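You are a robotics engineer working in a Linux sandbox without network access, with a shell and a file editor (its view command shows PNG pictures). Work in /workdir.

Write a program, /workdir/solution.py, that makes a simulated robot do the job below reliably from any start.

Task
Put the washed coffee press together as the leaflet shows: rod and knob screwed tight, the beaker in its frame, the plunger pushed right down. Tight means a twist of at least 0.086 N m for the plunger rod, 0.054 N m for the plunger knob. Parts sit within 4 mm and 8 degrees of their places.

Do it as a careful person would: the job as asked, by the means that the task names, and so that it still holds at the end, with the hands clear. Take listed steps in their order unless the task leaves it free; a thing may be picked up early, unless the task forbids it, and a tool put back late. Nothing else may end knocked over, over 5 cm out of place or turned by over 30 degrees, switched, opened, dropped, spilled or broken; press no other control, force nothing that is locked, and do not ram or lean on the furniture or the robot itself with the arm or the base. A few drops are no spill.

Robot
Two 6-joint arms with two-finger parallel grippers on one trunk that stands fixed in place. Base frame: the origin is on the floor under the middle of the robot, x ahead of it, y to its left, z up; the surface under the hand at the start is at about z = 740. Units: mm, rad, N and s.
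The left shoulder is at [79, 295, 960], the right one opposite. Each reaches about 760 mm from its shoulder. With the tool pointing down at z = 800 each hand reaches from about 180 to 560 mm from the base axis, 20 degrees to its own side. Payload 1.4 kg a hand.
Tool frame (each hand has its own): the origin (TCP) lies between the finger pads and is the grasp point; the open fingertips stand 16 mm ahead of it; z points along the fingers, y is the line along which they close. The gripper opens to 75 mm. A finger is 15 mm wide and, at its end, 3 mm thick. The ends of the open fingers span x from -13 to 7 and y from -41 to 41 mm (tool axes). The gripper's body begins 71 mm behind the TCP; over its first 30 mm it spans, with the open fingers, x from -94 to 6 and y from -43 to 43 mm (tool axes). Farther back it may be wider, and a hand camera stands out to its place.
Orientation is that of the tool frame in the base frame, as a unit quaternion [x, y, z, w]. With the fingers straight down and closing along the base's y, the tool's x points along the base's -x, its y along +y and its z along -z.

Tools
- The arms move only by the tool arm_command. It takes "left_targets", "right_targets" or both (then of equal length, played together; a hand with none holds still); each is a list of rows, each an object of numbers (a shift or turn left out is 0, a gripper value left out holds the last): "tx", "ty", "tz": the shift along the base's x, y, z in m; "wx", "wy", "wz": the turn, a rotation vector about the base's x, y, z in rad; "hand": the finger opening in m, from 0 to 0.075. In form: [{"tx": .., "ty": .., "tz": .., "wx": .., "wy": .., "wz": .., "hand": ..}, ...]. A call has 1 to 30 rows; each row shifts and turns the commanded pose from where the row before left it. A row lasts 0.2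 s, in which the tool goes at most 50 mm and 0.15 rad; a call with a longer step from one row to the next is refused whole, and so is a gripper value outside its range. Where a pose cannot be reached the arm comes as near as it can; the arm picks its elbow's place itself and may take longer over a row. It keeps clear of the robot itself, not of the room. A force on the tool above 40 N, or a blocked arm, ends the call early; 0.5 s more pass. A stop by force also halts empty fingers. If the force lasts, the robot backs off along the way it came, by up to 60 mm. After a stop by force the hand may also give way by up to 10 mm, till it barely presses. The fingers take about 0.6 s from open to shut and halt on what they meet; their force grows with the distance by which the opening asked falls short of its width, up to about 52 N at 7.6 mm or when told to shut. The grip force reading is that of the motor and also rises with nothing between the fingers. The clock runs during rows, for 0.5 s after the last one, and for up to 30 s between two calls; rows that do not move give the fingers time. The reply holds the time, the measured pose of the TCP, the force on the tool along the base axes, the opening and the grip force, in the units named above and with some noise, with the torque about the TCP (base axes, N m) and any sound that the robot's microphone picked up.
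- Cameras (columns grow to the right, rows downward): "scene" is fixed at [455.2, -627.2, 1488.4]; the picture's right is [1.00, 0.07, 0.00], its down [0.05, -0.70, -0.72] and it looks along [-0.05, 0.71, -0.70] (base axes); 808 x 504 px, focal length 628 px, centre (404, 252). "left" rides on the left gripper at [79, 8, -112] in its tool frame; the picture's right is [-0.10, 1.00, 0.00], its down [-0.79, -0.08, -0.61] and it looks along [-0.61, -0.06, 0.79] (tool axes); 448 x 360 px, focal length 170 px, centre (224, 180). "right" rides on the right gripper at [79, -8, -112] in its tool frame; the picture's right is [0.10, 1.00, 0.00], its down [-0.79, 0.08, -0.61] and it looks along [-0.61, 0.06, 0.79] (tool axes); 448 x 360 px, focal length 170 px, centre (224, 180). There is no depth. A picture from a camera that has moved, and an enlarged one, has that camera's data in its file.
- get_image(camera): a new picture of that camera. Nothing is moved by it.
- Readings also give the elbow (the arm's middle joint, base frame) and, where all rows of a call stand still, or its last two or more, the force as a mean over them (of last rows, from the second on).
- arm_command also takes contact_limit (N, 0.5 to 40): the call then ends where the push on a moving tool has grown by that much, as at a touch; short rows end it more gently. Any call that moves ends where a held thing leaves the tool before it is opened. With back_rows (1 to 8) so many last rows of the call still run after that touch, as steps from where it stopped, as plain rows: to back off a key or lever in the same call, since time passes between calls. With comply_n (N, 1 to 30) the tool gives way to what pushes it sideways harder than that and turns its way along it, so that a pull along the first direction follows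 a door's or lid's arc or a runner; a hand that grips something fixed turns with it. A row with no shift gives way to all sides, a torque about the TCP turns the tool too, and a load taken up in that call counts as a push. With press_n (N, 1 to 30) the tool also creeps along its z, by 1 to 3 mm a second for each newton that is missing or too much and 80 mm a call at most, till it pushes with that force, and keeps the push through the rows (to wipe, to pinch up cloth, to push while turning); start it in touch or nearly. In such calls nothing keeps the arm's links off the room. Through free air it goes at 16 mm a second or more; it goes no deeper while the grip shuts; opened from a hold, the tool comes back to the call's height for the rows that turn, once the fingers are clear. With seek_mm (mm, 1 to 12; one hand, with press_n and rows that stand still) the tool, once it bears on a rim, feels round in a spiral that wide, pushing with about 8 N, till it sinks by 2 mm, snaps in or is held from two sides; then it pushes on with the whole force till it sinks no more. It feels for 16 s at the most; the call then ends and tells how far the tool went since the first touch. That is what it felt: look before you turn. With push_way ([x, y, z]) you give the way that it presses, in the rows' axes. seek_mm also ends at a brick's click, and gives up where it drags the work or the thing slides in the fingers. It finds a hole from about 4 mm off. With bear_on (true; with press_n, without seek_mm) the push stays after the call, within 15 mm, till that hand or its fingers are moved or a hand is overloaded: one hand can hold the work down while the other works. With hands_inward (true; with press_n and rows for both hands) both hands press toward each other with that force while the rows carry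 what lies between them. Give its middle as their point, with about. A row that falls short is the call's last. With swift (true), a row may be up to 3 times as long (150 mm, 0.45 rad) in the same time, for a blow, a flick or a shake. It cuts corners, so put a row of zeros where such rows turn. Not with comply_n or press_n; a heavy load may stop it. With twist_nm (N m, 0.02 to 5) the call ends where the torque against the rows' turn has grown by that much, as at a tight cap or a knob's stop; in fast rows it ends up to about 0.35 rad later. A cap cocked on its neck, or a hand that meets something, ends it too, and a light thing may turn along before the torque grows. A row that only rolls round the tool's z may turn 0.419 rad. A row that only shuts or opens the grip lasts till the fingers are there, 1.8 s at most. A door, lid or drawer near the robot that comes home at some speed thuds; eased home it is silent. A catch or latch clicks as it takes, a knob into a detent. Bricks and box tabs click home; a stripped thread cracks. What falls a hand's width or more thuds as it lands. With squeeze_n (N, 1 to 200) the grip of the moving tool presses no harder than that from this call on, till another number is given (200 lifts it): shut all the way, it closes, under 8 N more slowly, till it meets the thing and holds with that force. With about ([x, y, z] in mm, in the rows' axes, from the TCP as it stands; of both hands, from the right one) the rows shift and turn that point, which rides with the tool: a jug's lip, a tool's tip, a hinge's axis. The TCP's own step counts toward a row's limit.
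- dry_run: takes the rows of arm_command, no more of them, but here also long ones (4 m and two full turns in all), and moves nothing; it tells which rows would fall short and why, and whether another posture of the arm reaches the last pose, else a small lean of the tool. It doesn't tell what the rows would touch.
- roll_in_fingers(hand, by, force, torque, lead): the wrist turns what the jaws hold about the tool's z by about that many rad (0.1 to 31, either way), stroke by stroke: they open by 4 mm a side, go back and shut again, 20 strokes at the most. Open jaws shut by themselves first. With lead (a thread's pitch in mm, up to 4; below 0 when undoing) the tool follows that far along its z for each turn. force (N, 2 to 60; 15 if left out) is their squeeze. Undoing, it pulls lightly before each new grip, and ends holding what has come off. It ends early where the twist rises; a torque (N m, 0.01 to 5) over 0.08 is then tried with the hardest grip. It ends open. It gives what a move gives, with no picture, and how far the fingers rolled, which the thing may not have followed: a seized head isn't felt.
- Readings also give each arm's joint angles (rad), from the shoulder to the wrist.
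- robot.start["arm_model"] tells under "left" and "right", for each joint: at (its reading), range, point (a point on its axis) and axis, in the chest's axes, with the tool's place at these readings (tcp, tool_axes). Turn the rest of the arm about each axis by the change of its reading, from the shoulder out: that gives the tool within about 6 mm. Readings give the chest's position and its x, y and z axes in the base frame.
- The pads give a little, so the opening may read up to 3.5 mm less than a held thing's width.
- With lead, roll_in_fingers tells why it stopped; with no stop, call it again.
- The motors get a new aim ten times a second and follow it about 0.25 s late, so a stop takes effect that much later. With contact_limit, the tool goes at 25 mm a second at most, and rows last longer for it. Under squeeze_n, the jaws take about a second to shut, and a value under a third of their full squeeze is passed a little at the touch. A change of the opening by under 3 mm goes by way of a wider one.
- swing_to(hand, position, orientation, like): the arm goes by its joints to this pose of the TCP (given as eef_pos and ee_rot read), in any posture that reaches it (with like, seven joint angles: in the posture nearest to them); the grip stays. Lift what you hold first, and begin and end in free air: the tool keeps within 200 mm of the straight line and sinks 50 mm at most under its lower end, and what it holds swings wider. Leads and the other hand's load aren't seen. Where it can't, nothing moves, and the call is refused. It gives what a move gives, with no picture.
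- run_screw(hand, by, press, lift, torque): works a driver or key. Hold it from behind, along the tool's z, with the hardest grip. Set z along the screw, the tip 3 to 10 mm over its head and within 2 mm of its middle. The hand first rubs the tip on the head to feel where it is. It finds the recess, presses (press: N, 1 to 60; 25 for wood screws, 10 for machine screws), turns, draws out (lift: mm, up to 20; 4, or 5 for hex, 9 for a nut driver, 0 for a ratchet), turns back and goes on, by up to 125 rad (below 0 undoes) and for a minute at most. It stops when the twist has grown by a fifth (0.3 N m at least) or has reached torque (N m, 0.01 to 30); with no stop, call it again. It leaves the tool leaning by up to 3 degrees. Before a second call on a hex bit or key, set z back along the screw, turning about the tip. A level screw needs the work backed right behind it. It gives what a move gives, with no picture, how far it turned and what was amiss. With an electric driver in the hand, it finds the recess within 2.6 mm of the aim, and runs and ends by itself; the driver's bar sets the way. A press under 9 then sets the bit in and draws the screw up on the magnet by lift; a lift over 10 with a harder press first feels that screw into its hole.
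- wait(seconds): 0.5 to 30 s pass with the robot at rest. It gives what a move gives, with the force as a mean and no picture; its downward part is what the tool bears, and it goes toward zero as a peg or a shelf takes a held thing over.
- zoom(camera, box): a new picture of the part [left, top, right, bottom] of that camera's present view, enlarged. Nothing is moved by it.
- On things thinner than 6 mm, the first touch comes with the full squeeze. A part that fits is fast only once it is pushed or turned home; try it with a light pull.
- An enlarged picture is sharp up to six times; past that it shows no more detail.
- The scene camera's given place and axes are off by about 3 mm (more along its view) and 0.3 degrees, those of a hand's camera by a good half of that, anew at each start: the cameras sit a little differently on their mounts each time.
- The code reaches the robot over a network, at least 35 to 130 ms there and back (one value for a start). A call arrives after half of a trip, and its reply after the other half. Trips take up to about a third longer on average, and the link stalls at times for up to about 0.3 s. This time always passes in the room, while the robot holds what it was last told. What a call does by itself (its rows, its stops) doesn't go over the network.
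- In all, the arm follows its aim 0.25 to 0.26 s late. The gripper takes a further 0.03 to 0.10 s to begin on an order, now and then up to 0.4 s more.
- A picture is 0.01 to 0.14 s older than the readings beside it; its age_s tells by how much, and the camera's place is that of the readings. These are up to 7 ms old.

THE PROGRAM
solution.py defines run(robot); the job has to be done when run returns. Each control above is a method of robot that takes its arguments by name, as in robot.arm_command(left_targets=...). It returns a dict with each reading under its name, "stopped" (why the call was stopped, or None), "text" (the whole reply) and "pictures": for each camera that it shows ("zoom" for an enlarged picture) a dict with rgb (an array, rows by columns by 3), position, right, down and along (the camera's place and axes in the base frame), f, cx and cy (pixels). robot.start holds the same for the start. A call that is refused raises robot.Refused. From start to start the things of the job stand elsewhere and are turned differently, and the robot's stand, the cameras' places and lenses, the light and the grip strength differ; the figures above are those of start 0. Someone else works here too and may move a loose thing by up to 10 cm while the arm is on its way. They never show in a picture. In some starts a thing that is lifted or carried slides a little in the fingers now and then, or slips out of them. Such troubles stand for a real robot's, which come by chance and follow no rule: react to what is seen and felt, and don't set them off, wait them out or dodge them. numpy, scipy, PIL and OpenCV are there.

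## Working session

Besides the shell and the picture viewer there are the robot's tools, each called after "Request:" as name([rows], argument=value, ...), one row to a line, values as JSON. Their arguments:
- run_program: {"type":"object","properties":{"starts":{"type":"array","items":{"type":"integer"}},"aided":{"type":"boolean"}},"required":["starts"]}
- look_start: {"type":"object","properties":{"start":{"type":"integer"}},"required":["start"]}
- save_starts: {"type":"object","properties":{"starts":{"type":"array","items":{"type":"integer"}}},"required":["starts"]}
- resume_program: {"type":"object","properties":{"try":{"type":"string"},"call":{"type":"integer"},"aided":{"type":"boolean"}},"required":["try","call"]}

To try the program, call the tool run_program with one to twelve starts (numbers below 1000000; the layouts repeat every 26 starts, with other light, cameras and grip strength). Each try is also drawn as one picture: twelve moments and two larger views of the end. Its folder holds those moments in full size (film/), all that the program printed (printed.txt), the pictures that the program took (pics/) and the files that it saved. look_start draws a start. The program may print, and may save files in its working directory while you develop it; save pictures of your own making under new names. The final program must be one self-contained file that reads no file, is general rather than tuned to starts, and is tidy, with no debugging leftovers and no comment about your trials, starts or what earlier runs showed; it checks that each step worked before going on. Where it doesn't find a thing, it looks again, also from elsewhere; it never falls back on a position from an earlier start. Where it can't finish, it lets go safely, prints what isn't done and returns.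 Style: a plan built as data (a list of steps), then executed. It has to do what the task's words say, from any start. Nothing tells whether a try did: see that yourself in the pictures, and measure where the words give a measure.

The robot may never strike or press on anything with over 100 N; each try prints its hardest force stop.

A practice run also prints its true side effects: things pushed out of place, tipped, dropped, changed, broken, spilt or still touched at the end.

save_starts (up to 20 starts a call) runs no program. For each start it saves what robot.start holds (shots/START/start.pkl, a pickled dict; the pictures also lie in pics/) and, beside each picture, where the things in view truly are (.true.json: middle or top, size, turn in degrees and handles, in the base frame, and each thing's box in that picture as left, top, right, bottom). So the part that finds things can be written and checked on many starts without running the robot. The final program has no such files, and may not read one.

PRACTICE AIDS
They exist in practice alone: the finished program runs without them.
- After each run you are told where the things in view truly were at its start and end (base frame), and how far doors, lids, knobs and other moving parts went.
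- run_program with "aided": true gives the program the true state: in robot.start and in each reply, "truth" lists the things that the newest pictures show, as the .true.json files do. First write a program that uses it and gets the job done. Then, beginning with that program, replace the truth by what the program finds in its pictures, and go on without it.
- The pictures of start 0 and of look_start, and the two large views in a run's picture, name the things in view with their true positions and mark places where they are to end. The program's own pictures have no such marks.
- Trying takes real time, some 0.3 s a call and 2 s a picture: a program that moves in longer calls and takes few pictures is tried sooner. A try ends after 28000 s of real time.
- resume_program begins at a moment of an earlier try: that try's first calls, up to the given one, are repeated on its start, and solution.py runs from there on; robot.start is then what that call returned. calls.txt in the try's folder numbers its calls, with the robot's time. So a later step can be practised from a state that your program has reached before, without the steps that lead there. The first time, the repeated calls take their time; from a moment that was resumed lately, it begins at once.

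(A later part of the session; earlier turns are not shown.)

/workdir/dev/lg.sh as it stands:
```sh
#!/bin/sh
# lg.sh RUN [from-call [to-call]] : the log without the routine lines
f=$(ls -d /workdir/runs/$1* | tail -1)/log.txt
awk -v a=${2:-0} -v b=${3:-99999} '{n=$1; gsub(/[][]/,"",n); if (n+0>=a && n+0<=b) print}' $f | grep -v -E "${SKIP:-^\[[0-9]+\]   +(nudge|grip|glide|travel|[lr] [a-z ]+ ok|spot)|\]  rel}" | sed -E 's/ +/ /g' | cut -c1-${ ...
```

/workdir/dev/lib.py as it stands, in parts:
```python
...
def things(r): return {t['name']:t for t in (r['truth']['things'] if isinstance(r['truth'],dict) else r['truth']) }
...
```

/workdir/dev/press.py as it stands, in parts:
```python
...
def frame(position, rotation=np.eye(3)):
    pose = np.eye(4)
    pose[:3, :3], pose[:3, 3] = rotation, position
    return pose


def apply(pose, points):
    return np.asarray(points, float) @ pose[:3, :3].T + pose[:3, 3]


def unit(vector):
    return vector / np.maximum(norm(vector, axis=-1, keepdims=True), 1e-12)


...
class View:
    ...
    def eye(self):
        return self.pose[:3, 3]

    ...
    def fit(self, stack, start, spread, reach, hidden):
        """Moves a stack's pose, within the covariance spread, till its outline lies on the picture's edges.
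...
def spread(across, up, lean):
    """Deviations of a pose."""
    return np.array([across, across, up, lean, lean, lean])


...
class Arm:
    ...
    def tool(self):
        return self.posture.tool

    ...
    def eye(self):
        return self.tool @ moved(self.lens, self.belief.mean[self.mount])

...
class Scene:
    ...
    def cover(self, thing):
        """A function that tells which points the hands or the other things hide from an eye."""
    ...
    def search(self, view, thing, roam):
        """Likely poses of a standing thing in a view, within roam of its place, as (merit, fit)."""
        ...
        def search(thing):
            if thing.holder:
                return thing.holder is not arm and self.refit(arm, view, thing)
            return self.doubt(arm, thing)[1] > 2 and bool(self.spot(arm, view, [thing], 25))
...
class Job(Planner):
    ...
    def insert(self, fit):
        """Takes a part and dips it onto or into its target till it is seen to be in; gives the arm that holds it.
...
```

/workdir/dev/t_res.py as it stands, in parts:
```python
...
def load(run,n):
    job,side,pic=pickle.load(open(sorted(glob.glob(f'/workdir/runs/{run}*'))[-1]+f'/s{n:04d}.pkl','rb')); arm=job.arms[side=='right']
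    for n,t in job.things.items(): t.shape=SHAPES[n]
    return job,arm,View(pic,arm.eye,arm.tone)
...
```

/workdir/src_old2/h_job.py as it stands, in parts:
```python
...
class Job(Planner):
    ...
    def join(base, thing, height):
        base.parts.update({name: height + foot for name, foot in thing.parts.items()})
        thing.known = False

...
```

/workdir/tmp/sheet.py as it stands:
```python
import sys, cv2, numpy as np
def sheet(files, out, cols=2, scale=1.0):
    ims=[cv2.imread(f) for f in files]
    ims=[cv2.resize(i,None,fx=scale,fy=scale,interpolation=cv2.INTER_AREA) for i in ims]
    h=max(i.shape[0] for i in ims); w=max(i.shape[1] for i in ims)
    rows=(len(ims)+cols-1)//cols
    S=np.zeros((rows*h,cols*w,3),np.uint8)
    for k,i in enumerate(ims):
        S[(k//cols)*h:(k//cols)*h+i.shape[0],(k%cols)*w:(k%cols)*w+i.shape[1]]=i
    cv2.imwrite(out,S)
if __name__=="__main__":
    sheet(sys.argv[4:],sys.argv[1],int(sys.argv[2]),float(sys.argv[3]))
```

```bash
cd /workdir; SKIP='nudge|spot' W=170 dev/lg.sh 050_start24 585 665
```

```text
[585] r beaker NO - sd1.4 
[585] r plunge ok q0.58 n135 s0.7 sd0.9 [ 0. 0. -0.1]
[585] rel [ 0.6 0.7 -0.2] lean [ 0.2 -0.7]
[586] glide r miss [-0.3 0.1 -1.1 -0.1 0.3 0. ]
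[587] l beaker ok q0.58 n149 s1.8 sd0.3 [-0.1 -0. -0. ]
[587] l plunge NO q0.32 n269 s-1.0 sd1.4 
[587] refit plunger False [0. 0. 0.]
[588] r beaker NO - sd1.8 
[588] r plunge ok q0.58 n137 s0.4 sd0.5 [0. 0. 0.]
[588] rel [ 1.8 0.9 15. ] lean [ 0. -0.3]
[588] aligned 15.0
[589] descend 25.0
[590] l beaker ok q0.62 n109 s1.4 sd2.0 [ 0.1 0.5 -0. ]
[590] l plunge ok q0.35 n286 s2.0 sd2.9 [-0.8 -0.2 0.3]
[591] r beaker NO - sd1.4 
[591] r plunge ok q0.58 n136 s0.8 sd0.9 [ 0.1 0.1 -0.1]
[591] rel [1.1 0.3 0.2] lean [ 0.7 -1.7]
[592] descend 6.0
[593] l beaker ok q0.63 n121 s1.5 sd2.0 [-0.1 0.3 -0. ]
[593] l plunge ok q0.34 n286 s1.6 sd2.7 [-0.4 0. -0. ]
[594] r beaker NO - sd1.3 
[594] r plunge ok q0.57 n135 s1.1 sd0.8 [ 0.1 0. -0.1]
[594] rel [1.3 0.3 0.4] lean [ 0.9 -1.8]
[595] wiggle
[596] l beaker NO q0.22 n101 s-1.0 sd2.0 
[596] l plunge ok q0.37 n228 s3.6 sd2.8 [-0.7 -1.3 1.6]
[597] r beaker NO - sd2.4 
[597] r plunge ok q0.41 n132 s3.0 sd0.8 [-0.1 0.1 0. ]
[597] rel [ -8.9 -1.4 -15.1] lean [ 2.2 -6.2]
[597] inserted
[598] glide r miss [ 5.9 -1.1 3.3 0.2 -1. -0.2]
[598] slid to 0.2 10.0
[600] grip r 44.6 -> 44.8
[601] glide r miss [ 0.9 -0.6 -0.4 0. 0.1 -0. ]
[602] l beaker ok q0.52 n195 s4.0 sd3.3 [-11.9 -2.5 -0. ]
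[602] l plunge ok q0.56 n102 s1.1 sd2.1 [ 0. -0. -2.4]
[603] r beaker ok q0.49 n143 s2.1 sd1.9 [-0.2 -0.3 -0. ]
[603] r plunge ok q0.58 n102 s1.1 sd0.9 [-0.1 -0. 0.2]
[603] level plunger True 0.8 [ 559.3 -135.4]
[603] STEP 11 stand the beaker in its frame t 1007.7 13:12:55
[603] grasp beaker right tilt 1.22 [ 18.3 39.6 126.1 -55.6 0. 0. ]
[606] travel r [ 499. -155.3 817. ] miss [ 0.7 1.1 2.1 0.2 -0.2 0.2]
[607] grip r 75.0 -> 74.9
[608] r beaker ok q0.55 n283 s3.0 sd2.5 [ 0.1 0.4 -0. ]
[609] glide r miss [ 0.3 0.3 -0.9 -0.2 0.2 0.1]
[610] r beaker ok q0.54 n247 s2.5 sd1.4 [-0.1 0.1 0. ]
[611] glide r miss [-0.3 -0.8 -0.2 -0.1 0.2 -0.3]
[613] grip r 0 -> 65.1
[614] glide r miss [ 2.8 1.3 7.1 0.5 -1.4 0. ]
[616] travel r [401.9 25.1 960. ] miss [ 2.2 -2.6 -2.9 -0.6 0.1 -0.6]
[617] r beaker NO q0.36 n102 s6.7 sd2.2 
[617] r frame NO - sd2.1 
[619] travel l [321.2 169.5 993.4] miss [ 0.1 0.4 -1.7 -0. -0.1 -0.1]
[620] l frame ok q0.67 n232 s1.0 sd2.2 [ 0. -0.1 0. ]
[621] l beaker NO q0.18 n259 s-1.0 sd4.8 
[621] refit beaker False [0. 0. 0.]
[622] l frame ok q0.66 n168 s1.2 sd0.2 [ 0. -0.1 -0. ]
[622] l beaker NO q0.21 n92 s-1.0 sd4.8 
[622] refit beaker False [0. 0. 0.]
[623] r frame NO - sd2.1 
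[623] r beaker NO q0.33 n88 s6.9 sd2.2 
[623] TROUBLE the beaker is out of the hand ['seat_beaker', 'stack', 'insert', '<lambda>', 'dip', 'align', 'watch', 'check_hold']
[623] RECOVER
[625] grip l 62.8 -> 62.7
[627] glide r miss [-1.3 -1.7 -4.6 -0.8 0.7 -0. ]
[628] glide r miss [-0.9 -1.1 -5.3 -0.7 0.6 -0. ]
[629] glide r miss [-1.4 -1.6 -6.1 -0.8 0.6 -0. ]
[630] r beaker NO q0.24 n93 s-1.0 sd2.2 
[631] r beaker NO q0.24 n93 s-1.0 sd2.2 
[631] LOSE BEAKER 52.9
[634] travel l [ 310. 140. 1010.] miss [ 0.1 -0.4 0.5 -0.3 -0. -0.3]
[635] l frame ok q0.70 n241 s0.8 sd5.3 [-1.8 1. -0. ]
[635] l beaker ok q0.56 n65 s0.7 sd30.9 [-2.5 -9.4 -0.6]
[636] l frame NO - sd0.2 
[636] l beaker NO - sd1.7 
[636] SET DOWN hanging plunger [426. -68. 740.]
[637] STOP stopped in row 15 (right hand): the held thing left the tool; the commanded pose is now the measured one
[637] TEXT heard: thud, thud
[638] TEXT heard: thud
[638] TROUBLE the left arm stopped in row 15 (right hand): the held thing left the tool; the commanded pose is now the measured one ['put_back', 'set_down', 'carry', 'ret
[640] travel r [ 548.6 -144.7 1010. ] miss [ 0.4 -2.4 -0.4 -0.1 -0.1 -0.6]
[641] r plunge NO q0.11 n154 s-1.0 sd9.5 
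[641] r beaker NO - sd5.2 
[643] travel l [ 521.5 -33.3 1008.6] miss [ 2. 1.4 2.6 0.1 -0.2 0.2]
[644] l beaker ok q0.58 n212 s1.1 sd4.2 [ 2.1 -2.2 -1.1]
[645] l beaker ok q0.55 n175 s0.5 sd0.6 [ 0.2 -0.4 -0.3]
[645] l plunge NO q0.14 n270 s-1.0 sd9.7 
[645] refit plunger False [0. 0. 0.]
[646] r beaker NO - sd2.7 
[646] r plunge NO q0.09 n158 s-1.0 sd9.5 
[646] TROUBLE the plunger is out of the hand ['seat_beaker', 'sink_plunger', 'insert', '<lambda>', 'dip', 'align', 'watch', 'check_hold']
[646] RECOVER
[648] grip l 75.0 -> 75.0
[650] grip r 18.0 -> 18.1
[653] travel l [ 310. 140. 1010.] miss [ 1.5 -1.1 -1.1 0.2 0.2 -0.3]
[654] l plunge NO q0.25 n100 s-1.0 sd31.3 
[654] l frame ok q0.70 n241 s0.7 sd5.4 [-1.4 0.9 -0. ]
[654] l beaker ok q0.45 n44 s0.5 sd5.7 [-1.2 0.9 -0.1]
[655] l plunge NO - sd31.3 
[655] l frame NO - sd0.3 
[655] l beaker NO - sd1.0 
[658] travel r [ 310. -140. 1010.] miss [-5.8 -1.7 0.6 -0.4 0.3 0.1]
[659] r plunge NO q0.29 n140 s-1.0 sd31.3 
[659] r frame NO - sd2.7 
[659] r beaker ok q0.57 n124 s1.7 sd3.5 [-1.1 2. 0.2]
[660] r plunge NO q0.16 n40 s-1.0 sd31.3 
[660] r frame ok q0.67 n237 s2.4 sd1.5 [ 1.4 -0.9 -0. ]
[660] r beaker NO - sd0.5 
[663] travel l [ 340. 200. 1010.] miss [ 1. -1.3 1.8 -0.1 -0.6 -0.4]
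[664] l plunge NO q0.24 n389 s-1.0 sd31.3 
[664] l frame ok q0.73 n222 s1.2 sd2.4 [ 0. 0.3 -0. ]
[664] l beaker ok q0.47 n285 s1.4 sd1.4 [-0.4 0.1 0.5]
[665] l plunge NO - sd31.2 
[665] l frame NO - sd0.3 
[665] l beaker NO - sd0.4 
```

```bash
cd /workdir; cat dev/sheet.py dev/t_res.py; ls runs/050_start24 | grep '^v06[0-5]' | tr '\n' ' '; sed -n 620,640p runs/050_start24/calls.txt | cut -c1-200
```

```text
import sys,glob,cv2,numpy as np
# sheet.py RUN COLS n rN otherrun:n ...
import os; os.path.exists("/workdir/tmp/a.png") and os.remove("/workdir/tmp/a.png")
cols=int(sys.argv[2]); ims=[]; name=sys.argv[1]
for a in sys.argv[3:]:
    if ':' in a: name,a=a.split(':')
    run=sorted(glob.glob(f'/workdir/runs/{name}*'))[-1]
    f=f'{run}/r{int(a[1:]):04d}.png' if a[0]=='r' else f'{run}/v{int(a):04d}.jpg'
    ims.append(cv2.imread(f))
while len(ims)%cols: ims.append(0*ims[0])
cv2.imwrite('/workdir/tmp/a.png',np.vstack([np.hstack(ims[i:i+cols]) for i in range(0,len(ims),cols)]))
import sys,glob,pickle; sys.path.insert(0,'/workdir/dev')
from press import *
np.set_printoptions(precision=2,suppress=True,linewidth=200)
def load(run,n):
    job,side,pic=pickle.load(open(sorted(glob.glob(f'/workdir/runs/{run}*'))[-1]+f'/s{n:04d}.pkl','rb')); arm=job.arms[side=='right']
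    for n,t in job.things.items(): t.shape=SHAPES[n]
    return job,arm,View(pic,arm.eye,arm.tone)
if __name__=='__main__':
  for a in sys.argv[2:]:
    run,n=a.split(':'); job,arm,v=load(run,int(n)); t=job.things[sys.argv[1]]
    cov,ac=job.doubt(arm,t); f=v.fit(t.stack,t.pose,4*cov+np.diag(spread(.5,.5,.005)**2),3,job.cover(t))
    R=np.kron(np.eye(2),v.pose[:3,:3].T); k=np.array([1,1,1,57,57,57])
    print(a,arm.side,'q%.2f'%f.quality,'res',R@difference(f.pose,t.pose)*k,'sd fit',np.sqrt(np.diag(R@f.covariance@R.T))*k,'sd prior',np.sqrt(np.diag(R@cov@R.T))*k,'dist %.0f'%norm(t.foot-v.eye))
v0602.jpg v0603.jpg v0608.jpg v0610.jpg v0617.jpg v0620.jpg v0621.jpg v0622.jpg v0623.jpg v0630.jpg v0631.jpg v0635.jpg v0636.jpg v0641.jpg v0644.jpg v0645.jpg v0646.jpg v0654.jpg v0655.jpg v0659.jpg 620 1043.4 s zoom
621 1043.6 s zoom
622 1044.7 s zoom
623 1045.8 s zoom
624 1047.0 s arm_command
625 1048.0 s arm_command
626 1049.2 s arm_command
627 1051.2 s arm_command
628 1053.2 s arm_command
629 1055.2 s arm_command
630 1055.3 s zoom
631 1055.5 s zoom
632 1060.8 s arm_command
633 1065.0 s arm_command
634 1065.8 s swing_to
635 1065.8 s zoom
636 1066.2 s zoom
637 1069.8 s arm_command
638 1070.6 s swing_to
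639 1076.0 s arm_command
640 1076.8 s swing_to
```

```bash
cd /workdir; python3 dev/sheet.py 050_start24 3 610 617 621 623 630 635; python3 - <<'E'
import sys; sys.path.insert(0,'/workdir/dev')
from t_res import *
for n in (610,617,620,621,622,623,630,631,635,636,641):
    j,a,v=load('050_start24',n); r=j.arms[1]; print(n,r.opening,r.tool[:3,3],r.support)
E
```

```text
610 74.9 [ 520.67 -147.91  817.92] -0.1
617 54.1 [399.65  27.74 962.96] -0.7
620 54.1 [399.65  27.74 962.96] -0.7
621 54.1 [399.68  27.68 962.95] -0.7
622 54.1 [399.68  27.68 962.95] -0.7
623 54.1 [399.7   27.6  962.95] -0.7
630 52.9 [ 403.23   32.73 1021.8 ] -2.8
631 52.9 [ 403.23   32.73 1021.8 ] -2.8
635 53.3 [ 397.15 -296.7  1032.5 ] -2.4
636 53.3 [ 397.16 -296.69 1032.51] -2.4
641 0.0 [ 548.15 -142.36 1010.47] -2.8
```

View /workdir/tmp/a.png

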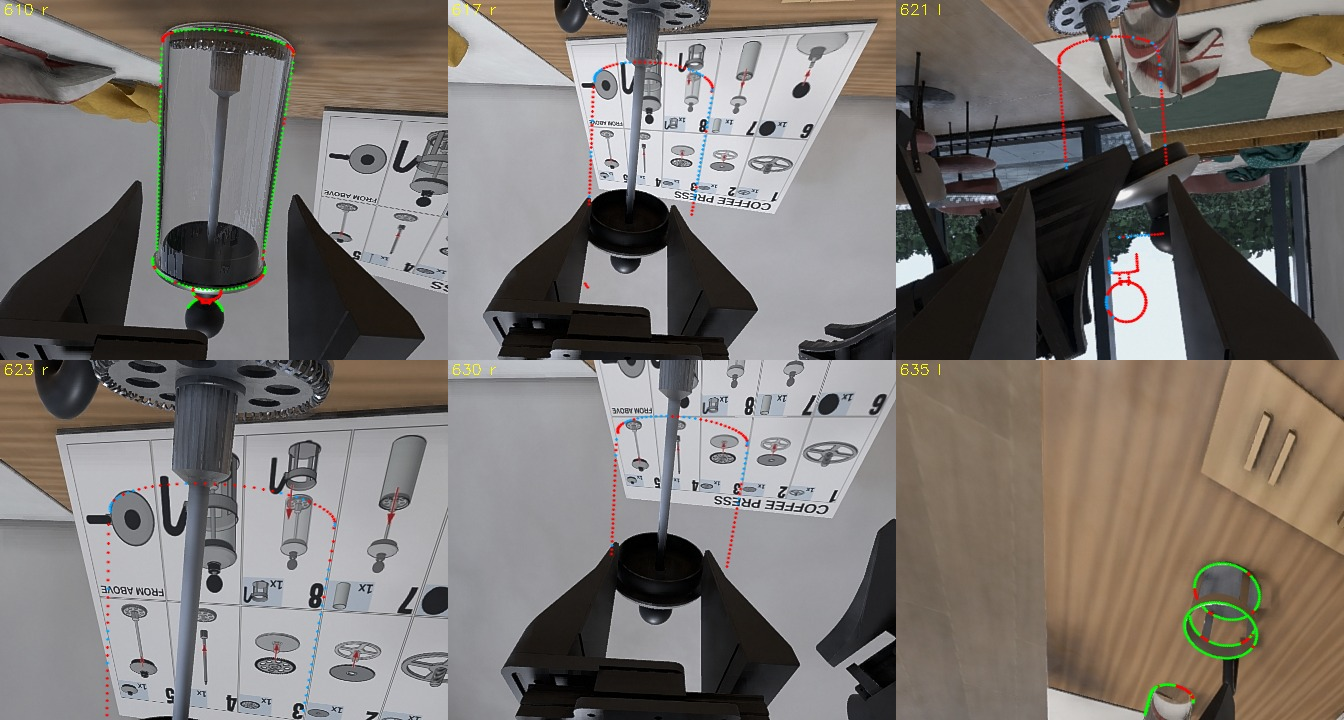

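```bash
cd /workdir; cat > dev/t_lift.py <<'E'
"""First lift of each thing: how far the arm overshot, and what followed."""
import sys,glob,re
name=sys.argv[1]
for f in sorted(sum((glob.glob(f'/workdir/runs/{p}*/log.txt') for p in sys.argv[2:]),[])):
    L=open(f).read().split('\n'); out=[]
    for i,l in enumerate(L):
        if ' grasp '+name in l:
            s=''; seen=False; k=0
            for m in L[i+1:i+90]:
                if ' grasp ' in m or 'STEP' in m or 'aligned' in m: break
                if re.search(r'grip . 0 ->',m): seen=True; s+='w'+m.split()[-1]+' '
                elif seen and 'glide' in m and k==0: k=1; s+='dz'+m.split('[')[2].split()[2]+' '
                elif seen and re.search(r' [lr] '+name[:6],m) and k<3: k+=1; s+=re.sub(r' +',' ',m.split(name[:6])[1])[:4]+re.sub(r' +',' ',m[m.rfind('['):] if m.count('[')>1 else '')
                elif seen and any(w in m for w in('refit','TEXT','TROUBLE','INJECT','LOSE')): s+=' |'+re.sub(r' +',' ',m.split(']',1)[1])[:42]
                if 'TROUBLE' in m: break
            if seen: out.append(s[:200])
    for o in out: print(f.split('/')[3],o)
E
python3 dev/t_lift.py beaker 033 034 035 038 04 050
```

```text
033_start0 w65.7 dz12.3  ok [-1.3 -1.5 0.2] ok [-1.8 -1.6 0.6]
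033_start12 w65.2 dz10.3  ok [-3. -0.9 0.4] NO 
033_start2 w65.2 dz'present', 
033_start3 w65.7 dz4.5  ok [0.2 0.7 0.4] ok [-0.3 -0.4 -0.6]
033_start5 w65.0 dz'present', 
033_start6 w65.4 dz'present', 
033_start7 w65.5 dz2.5  ok [ 0.2 0.2 -0.3] ok [-1.3 -0.1 0.5]
033_start8 w65.2 dz11.5  ok [ 0.8 -1. 0.4] NO 
034_start28 w65.7 dz14.2  ok [-1.1 0. 2.3] ok [-0.4 0. -0.4]
034_start30 w65.2 dz-1.7  ok [-0.9 -0.2 2.5] NO 
034_start31 w65.7 dz12.9  ok [-0.4 0.3 -2.2] ok [0.3 0.3 0.4]
034_start32 w65.1 dz13.9  ok [ 0.1 0.2 -0.2] ok [ 1.1 -0.9 -0. ]
034_start35 w65.1 dz10.9  ok [ 0.2 -1.3 0.9] ok [ 0.2 -0.3 0. ]
034_start36 w65.4 dz5.3  ok [-0.4 -1.2 -1. ] NO 
034_start37 w65.1 dz12.7  ok [-0.5 0. 1.5] ok [-0.9 1.1 1. ]
035_start27 w65.6 dz4.2  ok [ 0.9 0.3 -0.1] ok [-0.8 -1.3 0.5]
035_start30 w65.3 dz1.7  ok [ 1. 0.2 -1.6] ok [-1. -0.8 0.2]
035_start53 w65.2 dz3.2  ok [ 1.1 0.3 -0.3] ok [-0.8 -1.1 0.5]
035_start54 w65.5 dz12.5  ok [ 0.2 -0.3 -0.5] ok [ 1.3 0.6 -0.5]
035_start56 w65.5 dz5.3  ok [0.1 0.1 3.7] ok [-0.6 -0.4 0.4]
035_start59 w65.5 dz3.7  ok [-0.4 0.2 -2. ] ok [-1.5 -0.1 0.7]
035_start61 w65.3 dz8.8  ok [-0. -0. 0.6] ok [-0.4 0.1 -0.1]
040_start79 w65.4 dz4.5  ok [1.6 0.5 0.4] ok [-0.6 -1. 0.3]
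040_start83 w65.1 dz13.1  ok [-0.3 -0.2 0.1] ok [ 0.1 -0.3 -0.5]
040_start86 w64.9 dz8.6  ok [ 1.1 -0.6 0.9] ok [ 0.9 -0.4 0.3]
040_start90 w65.5 dz6.8  ok [-0.3 -0.8 -1.1] ok [-0.9 0. 0. ]
041_start105 w69.4 dz-0.2 
041_start105 w64.9 dz3.4  ok [ 0.4 0.4 -0.6] ok [-0.8 -1. -0.1]
041_start109 w69.0 dz1.8 
041_start109 w65.3 dz9.  ok [-0. -0.4 -1.4] ok [-0.7 0.3 -0.5]
041_start111 w67.6 dz2.1 
041_start111 w65.4 dz9.  ok [ 0.8 -0.3 2.3] ok [ 0.9 1.6 -2.1]
041_start111 w65.4 dz3.8  ok [0.3 0.6 0.2] ok [-1.2 -0.8 0.4]
041_start115 w68.1 dz8.7 
041_start115 w65.3 dz13.4  ok [ 0.4 -0.2 0.2] ok [ 0.1 0. -0.6]
042_start109 w67.7 dz6.6 
042_start109 w64.9 dz12.9  ok [ 0.3 -0.5 -1.4] ok [-0.6 0.6 -0.7]
042_start109 w65.4 dz12.  NO  NO  | refit beaker False [0. 0. 0.] | refit beaker False [0. 0. 0.] | TROUBLE the beaker is out of the hand ['<
042_start110 w66.8 dz9.3 
042_start110 w64.8 dz16.2  ok [ 0.8 -0. -2.4] ok [-0.2 -0.2 -0.7]
042_start110 w65.8 dz-0. 
042_start110 w65.5 dz4.3  ok [-0. 0.1 -3.4] ok [-0.5 0. 0.1]
042_start113 w65.6 dz12.6  ok [ 0.2 -0.6 -5. ] NO  | refit beaker True [ 0.1 -0.2 -17.8]
042_start113 w65.4 dz8.7  ok [ 0.4 -1.4 -0.2] ok [-0.5 0.6 -0.5]
042_start115 w66.8 dz7.3 
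042_start115 w64.8 dz11.9  ok [ 0.1 -0.2 4.3] NO  | refit beaker True [-0.8 1. -5. ]
042_start115 w64.8 dz7.5  ok [-0.9 0.5 1.3] ok [-0.6 0.1 -1.3]
043_start116 w65.2 dz5.5  | INJECT slipoutw68.5  NO  NO  | refit beaker False [0. 0. 0.] | refit beaker False [0. 0. 0.] | TROUBLE the beaker is out of the hand ['s
043_start116 w65.5 dz3.4  ok [-0.6 -0.1 -2.4] ok [-2.4 -0.4 -2.4]
043_start135 w65.7 dz10.1  | INJECT slipoutw0.0  | TROUBLE something is in the way of the le
043_start135 w65.6 dz12.3  ok [ 0.4 -0.7 -1.4] ok [ 0. -0.2 -0.4]
050_start13 w65.5 dz1.7  ok [-1.4 -0.9 1.5] ok [ 0. -0.6 1.4]
050_start14 w64.8 dz1.5  ok [ 1.2 -0.2 0.4] ok [ 0.1 -0.7 -0.9]
050_start15 w65.1 dz4.9  ok [ 0.3 -0.8 0.4] ok [-1.4 -1. -3.3]
050_start16 w65.4 dz3.3  ok [-0.5 0. 0.6] ok [ 0. -1.4 -0.7]
050_start17 w65.2 dz4.2  ok [ 1.4 0.5 -0.6] ok [-0.3 0.3 -0.5]
050_start18 w65.3 dz12.7  ok [-0. -0.6 0. ] ok [0.1 1.1 0.6]
050_start19 w64.8 dz3.  ok [-0.4 -0.4 -0.4] ok [-0.9 -1.7 0.3]
050_start20 w65.4 dz9.7  ok [ 0.2 -1.4 0.2] ok [0.9 1.2 1.1]
050_start21 w65.5 dz10.6  ok [ 0.3 -0.7 0.4] ok [-0.3 1.1 -1. ]
050_start22 w65.3 dz2.9  ok [ 0.2 -1.2 -1.4] ok [ 0.6 -2.3 0. ]
050_start22 w65.5 dz6.2  ok [ 1.1 2.8 -1.8] NO  | refit beaker True [ 1.6 4.8 -1.1] | TROUBLE lost sight of the frame ['seat_be
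050_start22 w65.4 dz5.8  ok [ 0.4 2. -1.3] NO  | refit beaker True [-0.8 7.4 2.9]
050_start23 w65.5 dz11.1  ok [ 0. 0. -0.8] ok [-0.5 1.2 -0.6]
050_start24 w65.1 dz7.1  NO  NO  | refit beaker False [0. 0. 0.] | refit beaker False [0. 0. 0.] | TROUBLE the beaker is out of the hand ['s
```

```bash
cd /workdir; for s in 13 16 19 20; do echo == $s; awk '/STEP 11/{p=1} p' runs/050_start$s/log.txt | awk '/aligned/{p=1} p' | sed -E 's/ +/ /g' | cut -c1-110 | head -20; done
```

```text
== 13
[542] aligned 14.2
[543] descend 25.2
[544] l frame ok q0.66 n99 s1.7 sd2.0 [-1.7 -2.8 -0. ]
[544] l beaker NO q0.46 n69 s5.7 sd2.8 
[544] refit beaker True [-0.4 0. -7.5]
[545] r frame ok q0.65 n78 s2.3 sd1.4 [ 0. 0.3 -0. ]
[545] r beaker ok q0.43 n47 s0.9 sd1.0 [-0.1 -0. 0.1]
[545] rel [ -1.6 0.3 -19.2] lean [ 0.7 -2. ]
[545] inserted
[546] glide r miss [ 9.4 -0.1 11. -0.1 -2.4 -0.5]
[546] slid to -1.3 1.6
[548] grip r 75.0 -> 75.0
[549] glide r miss [-1. -0.5 -2.5 -0.2 0.9 0. ]
[550] l frame ok q0.64 n110 s0.9 sd3.2 [ 0.6 -2.6 0. ]
[550] l beaker ok q0.44 n349 s2.7 sd2.3 [-0.3 -0.2 -1. ]
[551] r frame ok q0.47 n157 s1.1 sd1.9 [-0. 0.1 0. ]
[551] r beaker ok q0.45 n256 s3.2 sd0.9 [ 0.1 -0. 0.5]
[551] level beaker True 5.0 [ 541.6 -191.6]
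[551] STEP 12 take the hands clear t 883.6 13:10:42
[553] END 895.7 13:10:49
== 16
[584] aligned 11.3
[585] descend 22.3
[586] l frame ok q0.46 n81 s2.0 sd2.0 [-2.3 1.3 -0. ]
[586] l beaker ok q0.36 n48 s0.5 sd2.5 [-0.1 0.1 -0. ]
[587] r frame ok q0.49 n91 s2.4 sd1.5 [ 0. -0.5 0. ]
[587] r beaker ok q0.45 n43 s0.7 sd1.0 [ 0.1 -0.1 -0. ]
[587] rel [ -1.5 -0.4 -12.8] lean [ 0.7 -2.6]
[587] inserted
[588] glide r miss [ 5.8 6.5 3.8 2.6 -1.2 0.8]
[588] slid to 6.3 3.6
[590] grip r 75.0 -> 75.2
[591] glide r miss [-1.7 0.3 3.6 0.2 0.2 0.1]
[592] l frame ok q0.58 n96 s1.8 sd3.1 [-1.3 1.7 -0.1]
[592] l beaker ok q0.51 n304 s1.8 sd2.4 [ 0.3 -0.2 -1.4]
[593] r frame ok q0.51 n152 s1.1 sd1.9 [ 0. -0.2 -0. ]
[593] r beaker ok q0.42 n233 s2.4 sd0.9 [ 0.1 -0.1 -0.3]
[593] level beaker True 3.8 [607.8 -75.1]
[593] STEP 12 take the hands clear t 983.7 13:12:48
[595] END 996.6 13:12:56
== 19
[543] aligned 9.9
[544] descend 20.9
[545] l frame ok q0.64 n94 s2.4 sd2.0 [-1.5 -2.6 -0. ]
[545] l beaker ok q0.42 n60 s0.4 sd2.8 [-0.2 -0.1 -0.2]
[546] r frame ok q0.63 n80 s2.9 sd1.2 [-0.2 0.2 0. ]
[546] r beaker ok q0.44 n42 s0.7 sd0.9 [-0. -0.1 0. ]
[546] rel [ -1.3 -0.4 -12.4] lean [ 1.1 -2.6]
[546] inserted
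[547] glide r miss [ 7.1 -1.5 1.4 -0.3 -1.2 -0.8]
[547] slid to 8.5 3.7
[549] grip r 75.0 -> 75.1
[550] glide r miss [-2.3 -1.2 -1.6 -0.1 0.6 -0.1]
[551] l frame ok q0.60 n91 s1.4 sd3.1 [-1.3 -3.4 -0. ]
[551] l beaker ok q0.54 n334 s0.7 sd2.3 [-0. -0.2 -0.1]
[552] r frame ok q0.54 n154 s1.3 sd1.8 [ 0.1 0.2 -0. ]
[552] r beaker ok q0.48 n263 s1.7 sd0.8 [ 0.1 -0.1 -0.4]
[552] level beaker True 5.0 [469.9 -76.8]
[552] STEP 12 take the hands clear t 861.1 13:11:24
[554] END 872.6 13:11:33
== 20
[599] aligned 14.6
[600] descend 25.6
[601] r frame ok q0.34 n91 s2.9 sd2.0 [-4.8 -1.6 -0. ]
[601] r beaker ok q0.44 n53 s0.8 sd2.8 [-0.5 -0. -0.2]
[602] l frame NO q0.25 n74 s-1.0 sd1.3 
[602] l beaker ok q0.46 n45 s1.4 sd0.9 [ 0.1 -0. -0.1]
[602] rel [ 0.6 2. -11.1] lean [-0.6 -2.1]
[602] inserted
[603] glide l miss [ 4.8 -3.6 6. -1.1 -1.3 -0.2]
[603] slid to 3.8 2.4
[605] grip l 75.0 -> 74.8
[606] glide l miss [-2.6 2.4 -5.5 0.5 1. 0.1]
[607] l frame ok q0.54 n152 s1.6 sd3.5 [ 0.4 -0.2 -0. ]
[607] l beaker ok q0.41 n246 s1.3 sd2.5 [ 0.1 -0. -0.5]
[608] r frame ok q0.65 n84 s1.6 sd1.3 [-1.5 0.4 -0.1]
[608] r beaker ok q0.40 n329 s2.3 sd0.8 [0.1 0. 0.2]
[608] level beaker True 4.9 [477.7 -25.9]
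[608] STEP 12 take the hands clear t 957.3 13:12:07
[610] END 968.4 13:12:16
```

```bash
cd /workdir; awk '/STEP 10/{p=1} /STEP 11/{p=0} p' runs/050_start15/log.txt | grep -E 'grasp|aligned|descend|wiggle|inserted| rel |refit|SET|TROUB|slid|grip' | sed -E 's/ +/ /g' | awk '/rel/{r=$0; if(!d) next} /aligned/{print r} {d=0} /descend|wiggle/{d=1; next} {print}' | cut -c1-100 | head -70; for s in 13 14 16 17 18 19 20 21 22 23 24; do grep 'grasp plunger' runs/050_start$s/log.txt | head -1 | cut -d' ' -f4-6; done | tr '\n' ';'
```

```text
[490] grasp plunger right tilt 0.70 [ 42.8 -6. 134.8 11.2 -0. -0. ]
[493] grip r 52 -> 52.1
[499] grip r 0 -> 24.9
[534] rel [ 1.4 -0.5 8.4] lean [-0.4 -1. ]
[534] aligned 8.4
[537] rel [ 1.2 -1.6 0.3] lean [-0.6 -2. ]
[539] refit plunger False [0. 0. 0.]
[567] rel [ 2.1 0.3 10.7] lean [ 0.2 -0.4]
[567] aligned 10.7
[570] rel [ 1.2 -0.7 -0.5] lean [ 0.1 -1.5]
[573] rel [ 1.7 0.6 -0.3] lean [ 0.1 -1.6]
[576] rel [ 2.7 -2.1 -0.8] lean [ 0.3 -1.4]
[579] rel [ 2.8 -2. 12.1] lean [ 0.5 -1.4]
[579] aligned 12.1
[582] rel [ 2.3 -1.9 -0.4] lean [ 0.4 -2.6]
[585] rel [ 5.3 -2.3 -0.5] lean [ 0.3 -2.1]
[588] rel [ 6.2 -3.5 -1.1] lean [ 0.7 -2. ]
[593] refit plunger False [0. 0. 0.]
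[605] refit plunger False [0. 0. 0.]
[606] rel [ 2. 1.8 12. ] lean [0.3 0.3]
[606] aligned 12.0
[609] rel [-0.1 2.4 -1.5] lean [ 0.2 -1. ]
[612] rel [ 1.5 -0.2 -1.8] lean [ 0.4 -0.8]
[615] rel [ 2.9 -1.6 -2.6] lean [ 0.8 -0.3]
[629] refit plunger False [0. 0. 0.]
[630] rel [ 2.8 -3.1 10. ] lean [ 1.5 -0.3]
[630] aligned 10.0
[633] rel [ 1.3 -2.9 -1.5] lean [ 1.3 -1.4]
[635] refit plunger False [0. 0. 0.]
[638] refit plunger False [0. 0. 0.]
[641] refit plunger False [0. 0. 0.]
[644] refit plunger False [0. 0. 0.]
[652] refit plunger False [0. 0. 0.]
[672] rel [0.5 3.8 9.1] lean [ 0.5 -0.1]
[672] aligned 9.1
[675] rel [-1. 3.4 -1.3] lean [ 0.5 -1.1]
[677] refit plunger False [0. 0. 0.]
[680] refit plunger False [0. 0. 0.]
[682] TROUBLE the plunger does not go onto the beaker ['_run_module_as_main', '_run_code', '<module>
[684] grip l 55.2 -> 54.5
[701] SET DOWN plunger [ 474. -228. 740.]
[708] grip r 44.6 -> 44.7
[710] grasp plunger right tilt 0.70 [ 10.4 10.1 118. 11.8 -0. -0. ]
[713] grip r 52 -> 51.6
[719] grip r 0 -> 25.2
[730] refit plunger False [0. 0. 0.]
[738] refit plunger False [0. 0. 0.]
[746] refit plunger False [0. 0. 0.]
[747] rel [ 2.1 -0.5 10.4] lean [0.4 0.3]
[747] aligned 10.4
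[750] rel [1.3 0.5 1.7] lean [ 0.3 -0.9]
[753] rel [1.2 1.1 1.7] lean [ 0.3 -1.1]
[774] rel [ 3.2 -0.1 15.3] lean [ 0.4 -0.9]
[774] aligned 15.3
[777] rel [ -0.3 -0.7 -11.9] lean [ 0.4 -4.2]
[777] inserted
[778] slid to -0.9 11.5
[780] grip r 44.6 -> 44.2
right tilt 0.55;right tilt 0.55;right tilt 0.55;right tilt 0.55;right tilt 0.70;right tilt 0.55;right tilt 0.55;right tilt 0.55;right tilt 0.55;right tilt 0.55;right tilt 0.90;
```

```bash
cd /workdir; SKIP='nudge|spot' W=120 dev/lg.sh 050_start15 490 537; python3 dev/sheet.py 050_start15 3 533 534 r537 566 567 r569
```

```text
[490] r cross ok q0.59 n230 s2.8 sd2.7 [0.2 5.2 0. ]
[490] r knob ok q0.77 n90 s0.9 sd1.6 [ 0.1 -0.5 -1. ]
[490] level knob True 147.0 [313.6 -65.8]
[490] STEP 9 bring the beaker nearer if it stands far off t 859.1 13:08:06
[490] STEP 10 push the plunger right down in the beaker t 859.1 13:08:06
[490] grasp plunger right tilt 0.70 [ 42.8 -6. 134.8 11.2 -0. -0. ]
[492] travel r [311.2 -68. 959.3] miss [ 0.4 -0.5 -1.9 -0.3 -0. -0.1]
[493] grip r 52 -> 52.1
[494] r plunge ok q0.58 n266 s2.0 sd1.9 [-0.3 0.6 0. ]
[495] glide r miss [ 1.7 -0.7 0.4 -0. -0.2 -0.1]
[496] r plunge ok q0.59 n309 s2.6 sd1.6 [-0.3 0.2 -0. ]
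[497] glide r miss [ 0.7 -1.1 0.8 -0.1 0. -0.2]
[499] grip r 0 -> 24.9
[500] glide r miss [-0.8 0.5 1.7 -0.2 0.4 -0. ]
[502] travel r [ 562.6 -304.3 1049.8] miss [-1.6 1.3 3.3 0.3 -0.3 -1.1]
[503] r plunge ok q0.52 n304 s2.3 sd3.2 [1.6 1.2 1.2]
[503] r beaker NO - sd2.0 
[505] travel l [ 515.8 -171.9 982.3] miss [ 0. -0.9 2.9 0.1 -0.2 0. ]
[506] l beaker ok q0.52 n249 s1.7 sd3.1 [ 0.3 0.1 -0. ]
[507] l beaker ok q0.50 n216 s0.7 sd0.3 [ 0. -0.1 -0. ]
[507] l plunge ok q0.35 n347 s2.0 sd1.7 [-0.4 -2.6 0.2]
[508] r beaker NO - sd1.5 
[508] r plunge ok q0.49 n142 s2.6 sd0.2 [ 0.3 0.6 -0. ]
[508] rel [ 1.5 -2.6 28.1] lean [-0.5 1.6]
[509] glide r miss [-0.3 -2.7 0.4 -0.1 0. -0.6]
[510] l beaker ok q0.51 n144 s3.9 sd0.3 [ 0.1 0.1 -0. ]
[510] l plunge ok q0.36 n324 s2.4 sd1.1 [-1. 0.3 0. ]
[511] r beaker NO - sd1.3 
[511] r plunge ok q0.48 n146 s1.2 sd0.2 [0. 0.1 0. ]
[511] rel [ 1.1 3.3 10.4] lean [-0.3 -0.2]
[518] l beaker NO q0.53 n151 s8.1 sd0.3 
[518] l plunge ok q0.33 n323 s2.4 sd1.2 [-0.6 -0.4 -1.7]
[519] r beaker NO - sd1.3 
[519] r plunge ok q0.49 n146 s0.8 sd0.2 [-0. 0. 0.]
[520] l beaker ok q0.48 n176 s2.6 sd3.0 [-1.7 3.5 -0. ]
[520] l plunge ok q0.45 n473 s3.2 sd0.6 [ 0.2 -1.1 -0.3]
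[521] r beaker NO - sd1.4 
[521] r plunge ok q0.53 n304 s1.7 sd0.2 [ 0.1 -0.1 -0. ]
[521] rel [ 4. -4.9 9.2] lean [ 0.4 -0.4]
[524] l beaker ok q0.52 n141 s3.8 sd0.5 [-0.4 1. -0. ]
[524] l plunge ok q0.35 n321 s2.5 sd0.9 [-0.8 0.1 0.1]
[525] r beaker NO - sd1.3 
[525] r plunge ok q0.48 n144 s1.0 sd0.1 [-0. -0. 0.]
[525] rel [ 1.4 -0.8 8.6] lean [-0.4 -0.9]
[530] l beaker ok q0.52 n143 s4.1 sd0.4 [-0.2 0.4 -0. ]
[530] l plunge ok q0.35 n322 s2.2 sd0.8 [-0.9 0.3 -0.4]
[531] r beaker NO - sd1.2 
[531] r plunge ok q0.48 n144 s1.0 sd0.1 [-0. -0. 0.]
[531] rel [1. 0. 8.6] lean [-0.5 -1. ]
[533] l beaker ok q0.52 n143 s4.5 sd0.3 [-0.1 0.2 -0. ]
[533] l plunge ok q0.35 n310 s3.0 sd0.5 [-0.3 -0.4 -0.9]
[534] r beaker NO - sd1.2 
[534] r plunge ok q0.48 n144 s0.9 sd0.1 [-0. -0. 0.]
[534] rel [ 1.4 -0.5 8.4] lean [-0.4 -1. ]
[534] aligned 8.4
[535] descend 18.4
[536] l beaker ok q0.51 n109 s3.1 sd2.0 [-0.2 1.5 -0. ]
[536] l plunge ok q0.36 n345 s2.4 sd2.6 [-0.6 0.1 0.9]
[537] r beaker NO q0.11 n45 s-1.0 sd1.3 
[537] r plunge ok q0.51 n177 s1.0 sd1.0 [0.1 0. 0.2]
[537] rel [ 1.2 -1.6 0.3] lean [-0.6 -2. ]
```

View /workdir/tmp/a.png

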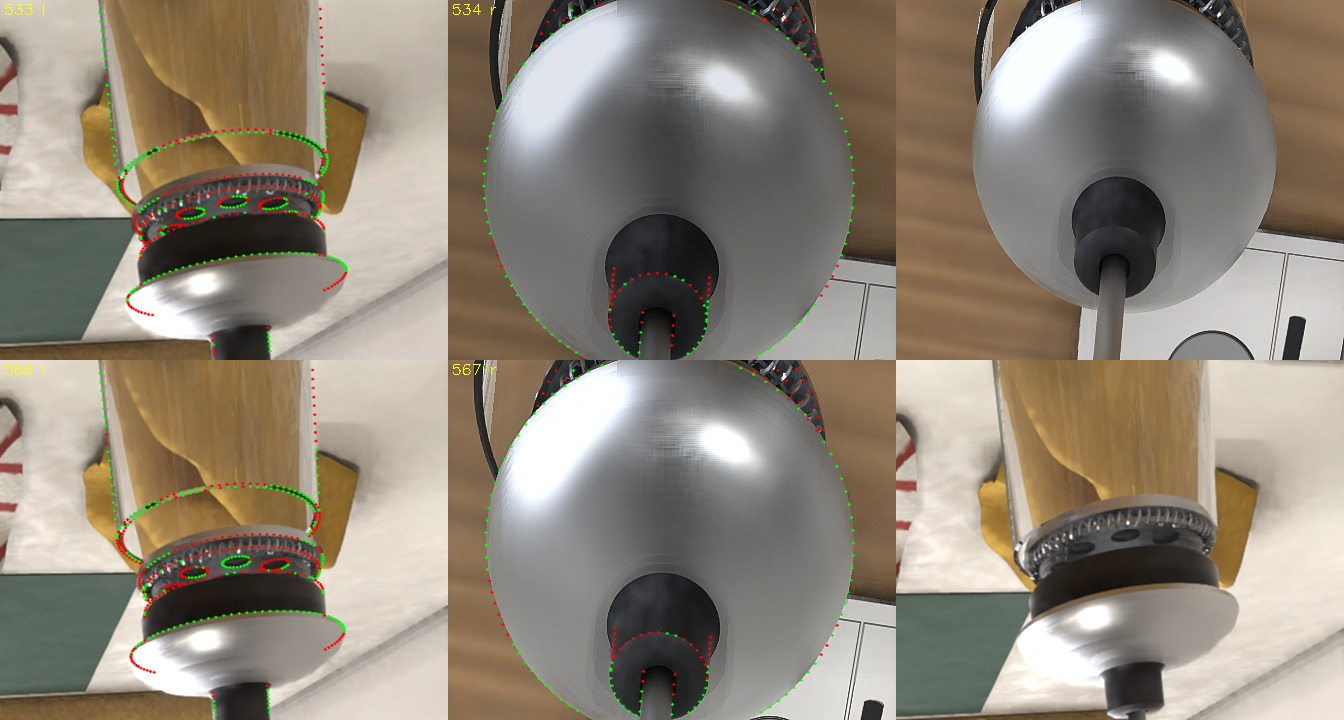

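```bash
cd /workdir; cat > dev/t_depth.py <<'E'
from t_res import *
run=sys.argv[1]; ns=list(map(int,sys.argv[3:])); name=sys.argv[2]
j0,a0,v0=load(run,ns[0]); rel=inv(a0.eye)@j0.things[name].pose
for n in ns:
    job,arm,v=load(run,n); t=job.things[name]; P=arm.eye@rel if name=='beaker' else t.pose
    ray=unit(apply(P,Z*(118 if name=='beaker' else 5))-v.eye); out=[]
    for d in (-8,-4,0,4,8):
        f=v.fit(t.stack,frame(ray*d)@P,np.diag(spread(1.,1.,.005)**2),1,job.cover(t))
        h=Z*(118 if name=='beaker' else 5)
        out.append('%5.1f q%.2f'%((apply(f.pose,h)-apply(P,h))@ray,f.quality))
    print(n,'dist %.0f el %.0f px/mm %.1f'%(norm(apply(P,h)-v.eye),-57*ray[2],v.focal/norm(apply(P,h)-v.eye)),' | '.join(out),'sd %.1f'%np.sqrt(ray@f.covariance[:3,:3]@ray))
E
cd dev; python3 t_depth.py 050_start15 beaker 507 506 510 518 520 524 530 533;  python3 t_depth.py 050_start15 'cross plate' 507 510 518 520 524 533; cd ..; python3 dev/sheet.py 050_start15 3 503 506 507 510 518 520
```

```text
507 dist 293 el 18 px/mm 2.5  -5.6 q0.37 |  -0.7 q0.46 |   0.5 q0.49 |   1.3 q0.50 |   6.4 q0.38 sd 1.1
506 dist 293 el 18 px/mm 2.4  -1.8 q0.42 |   0.3 q0.51 |   0.6 q0.52 |   0.6 q0.53 |   6.3 q0.42 sd 0.8
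510 dist 293 el 18 px/mm 2.7  -4.5 q0.37 |   0.7 q0.50 |   1.3 q0.52 |   2.3 q0.51 |   6.2 q0.36 sd 1.4
518 dist 293 el 18 px/mm 2.6  -5.2 q0.24 |  -0.4 q0.31 |   1.0 q0.48 |   3.0 q0.36 |   5.4 q0.31 sd 1.4
520 dist 293 el 18 px/mm 1.1  -2.3 q0.37 |  -0.9 q0.42 |   1.1 q0.44 |   3.0 q0.43 |   7.3 q0.43 sd 2.1
524 dist 293 el 18 px/mm 2.7  -6.5 q0.25 |  -1.0 q0.28 |   0.7 q0.33 |   4.3 q0.30 |   7.2 q0.28 sd 1.6
530 dist 293 el 18 px/mm 2.6  -7.7 q0.22 |  -0.8 q0.22 |  -0.3 q0.24 |   2.9 q0.20 |   8.4 q0.15 sd 2.2
533 dist 293 el 18 px/mm 2.7  -7.1 q0.19 |  -0.8 q0.21 |  -0.2 q0.22 |   3.0 q0.18 |   6.8 q0.17 sd 1.6
507 dist 286 el 13 px/mm 2.6  -5.2 q0.26 |  -0.4 q0.27 |   5.1 q0.34 |   7.7 q0.37 |   9.0 q0.40 sd 0.9
510 dist 287 el 16 px/mm 2.7  -6.4 q0.22 |  -1.1 q0.26 |   2.3 q0.28 |   5.5 q0.29 |   7.8 q0.30 sd 0.9
518 dist 290 el 16 px/mm 2.7  -8.1 q0.24 |  -5.7 q0.23 |  -0.6 q0.23 |   2.8 q0.22 |   4.4 q0.21 sd 0.9
520 dist 290 el 16 px/mm 1.1  -2.5 q0.37 |   1.8 q0.42 |   3.2 q0.44 |   4.3 q0.44 |   5.2 q0.44 sd 1.0
524 dist 287 el 17 px/mm 2.7  -5.3 q0.28 |   0.9 q0.30 |   2.3 q0.33 |   5.9 q0.31 |   7.1 q0.33 sd 0.9
533 dist 285 el 17 px/mm 2.7  -5.2 q0.27 |  -2.7 q0.31 |  -1.3 q0.30 |   2.4 q0.27 |   6.0 q0.36 sd 0.8
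```

View /workdir/tmp/a.png

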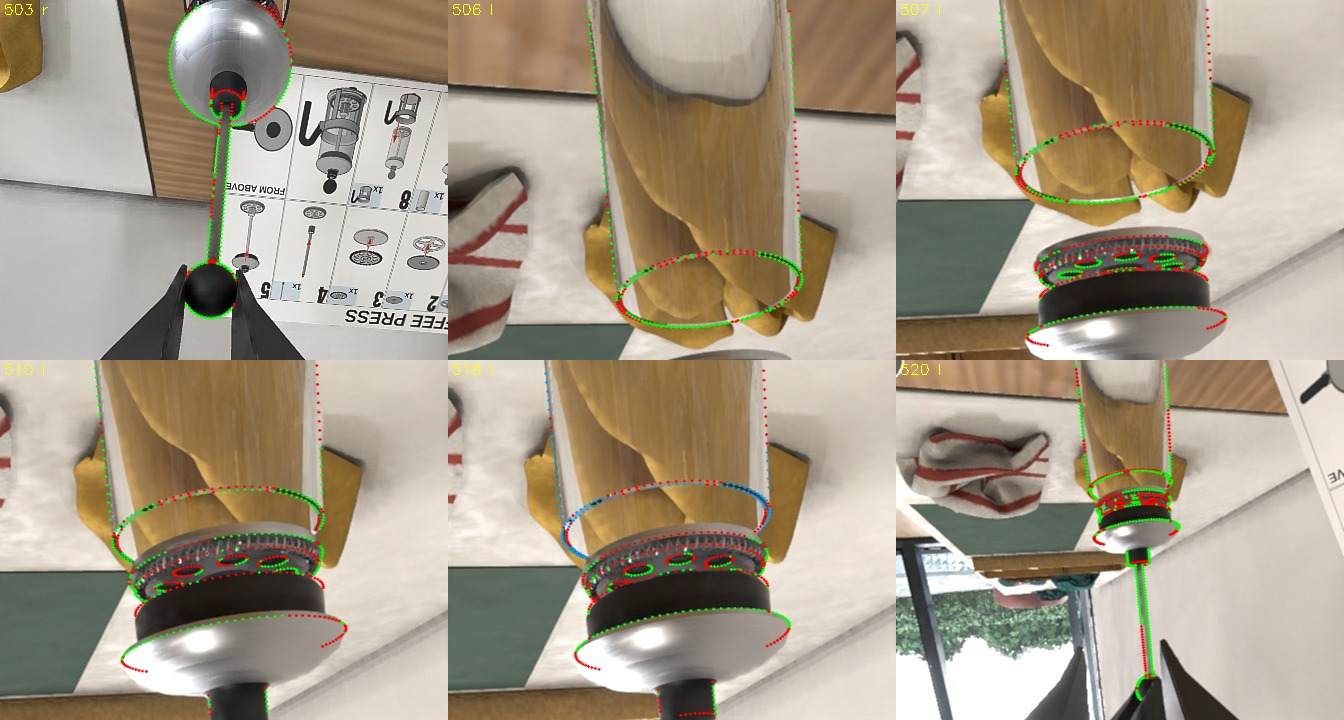

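```bash
cd /workdir/dev; ls ../runs/050_start15/pics | wc -l; ls ../runs/050_start15/pics | tail -4; python3 - <<'E'
from t_res import *
import json,glob
ref=None
for n in (506,507,510,518,520,524,530,533,566):
    j,a,v=load('050_start15',n)
    s=700/v.focal; M=np.array([[s,0,300-s*v.centre[0]],[0,s,800-s*v.centre[1]]])
    im=cv2.warpAffine(v.rgb,M,(600,700)); 
    if ref is None: ref=im; cv2.imwrite('/workdir/tmp/b.png',im[...,::-1])
    if n==533: last=im
    print(n,a.angles*1000,v.focal)
ys,xs=np.nonzero(ref.sum(2)*last.sum(2)); sl=np.s_[ys.min():ys.max(),xs.min():xs.max()]
cv2.imwrite('/workdir/tmp/a.png',np.hstack([ref[sl],last[sl],np.clip(128+2*(ref[sl].astype(int)-last[sl]),0,255).astype(np.uint8)])[...,::-1])
E
```

```text
592
904_zoom.json
904_zoom.png
905_zoom.json
905_zoom.png
506 [-676.82  859.06  966.77  179.78  558.67  305.05] 689.0
507 [-676.82  859.06  966.77  179.78  558.67  305.05] 736.4
510 [-676.82  859.06  966.77  179.78  558.67  305.05] 785.9
518 [-676.82  859.06  966.77  179.78  558.67  305.05] 773.1
520 [-676.82  859.06  966.77  179.78  558.67  305.05] 307.4
524 [-676.82  859.06  966.77  179.78  558.67  305.05] 779.4
530 [-676.82  859.06  966.77  179.78  558.67  305.05] 774.7
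533 [-676.82  859.06  966.77  179.78  558.67  305.05] 776.0
566 [-676.82  859.06  966.77  179.78  558.67  305.05] 742.0
```

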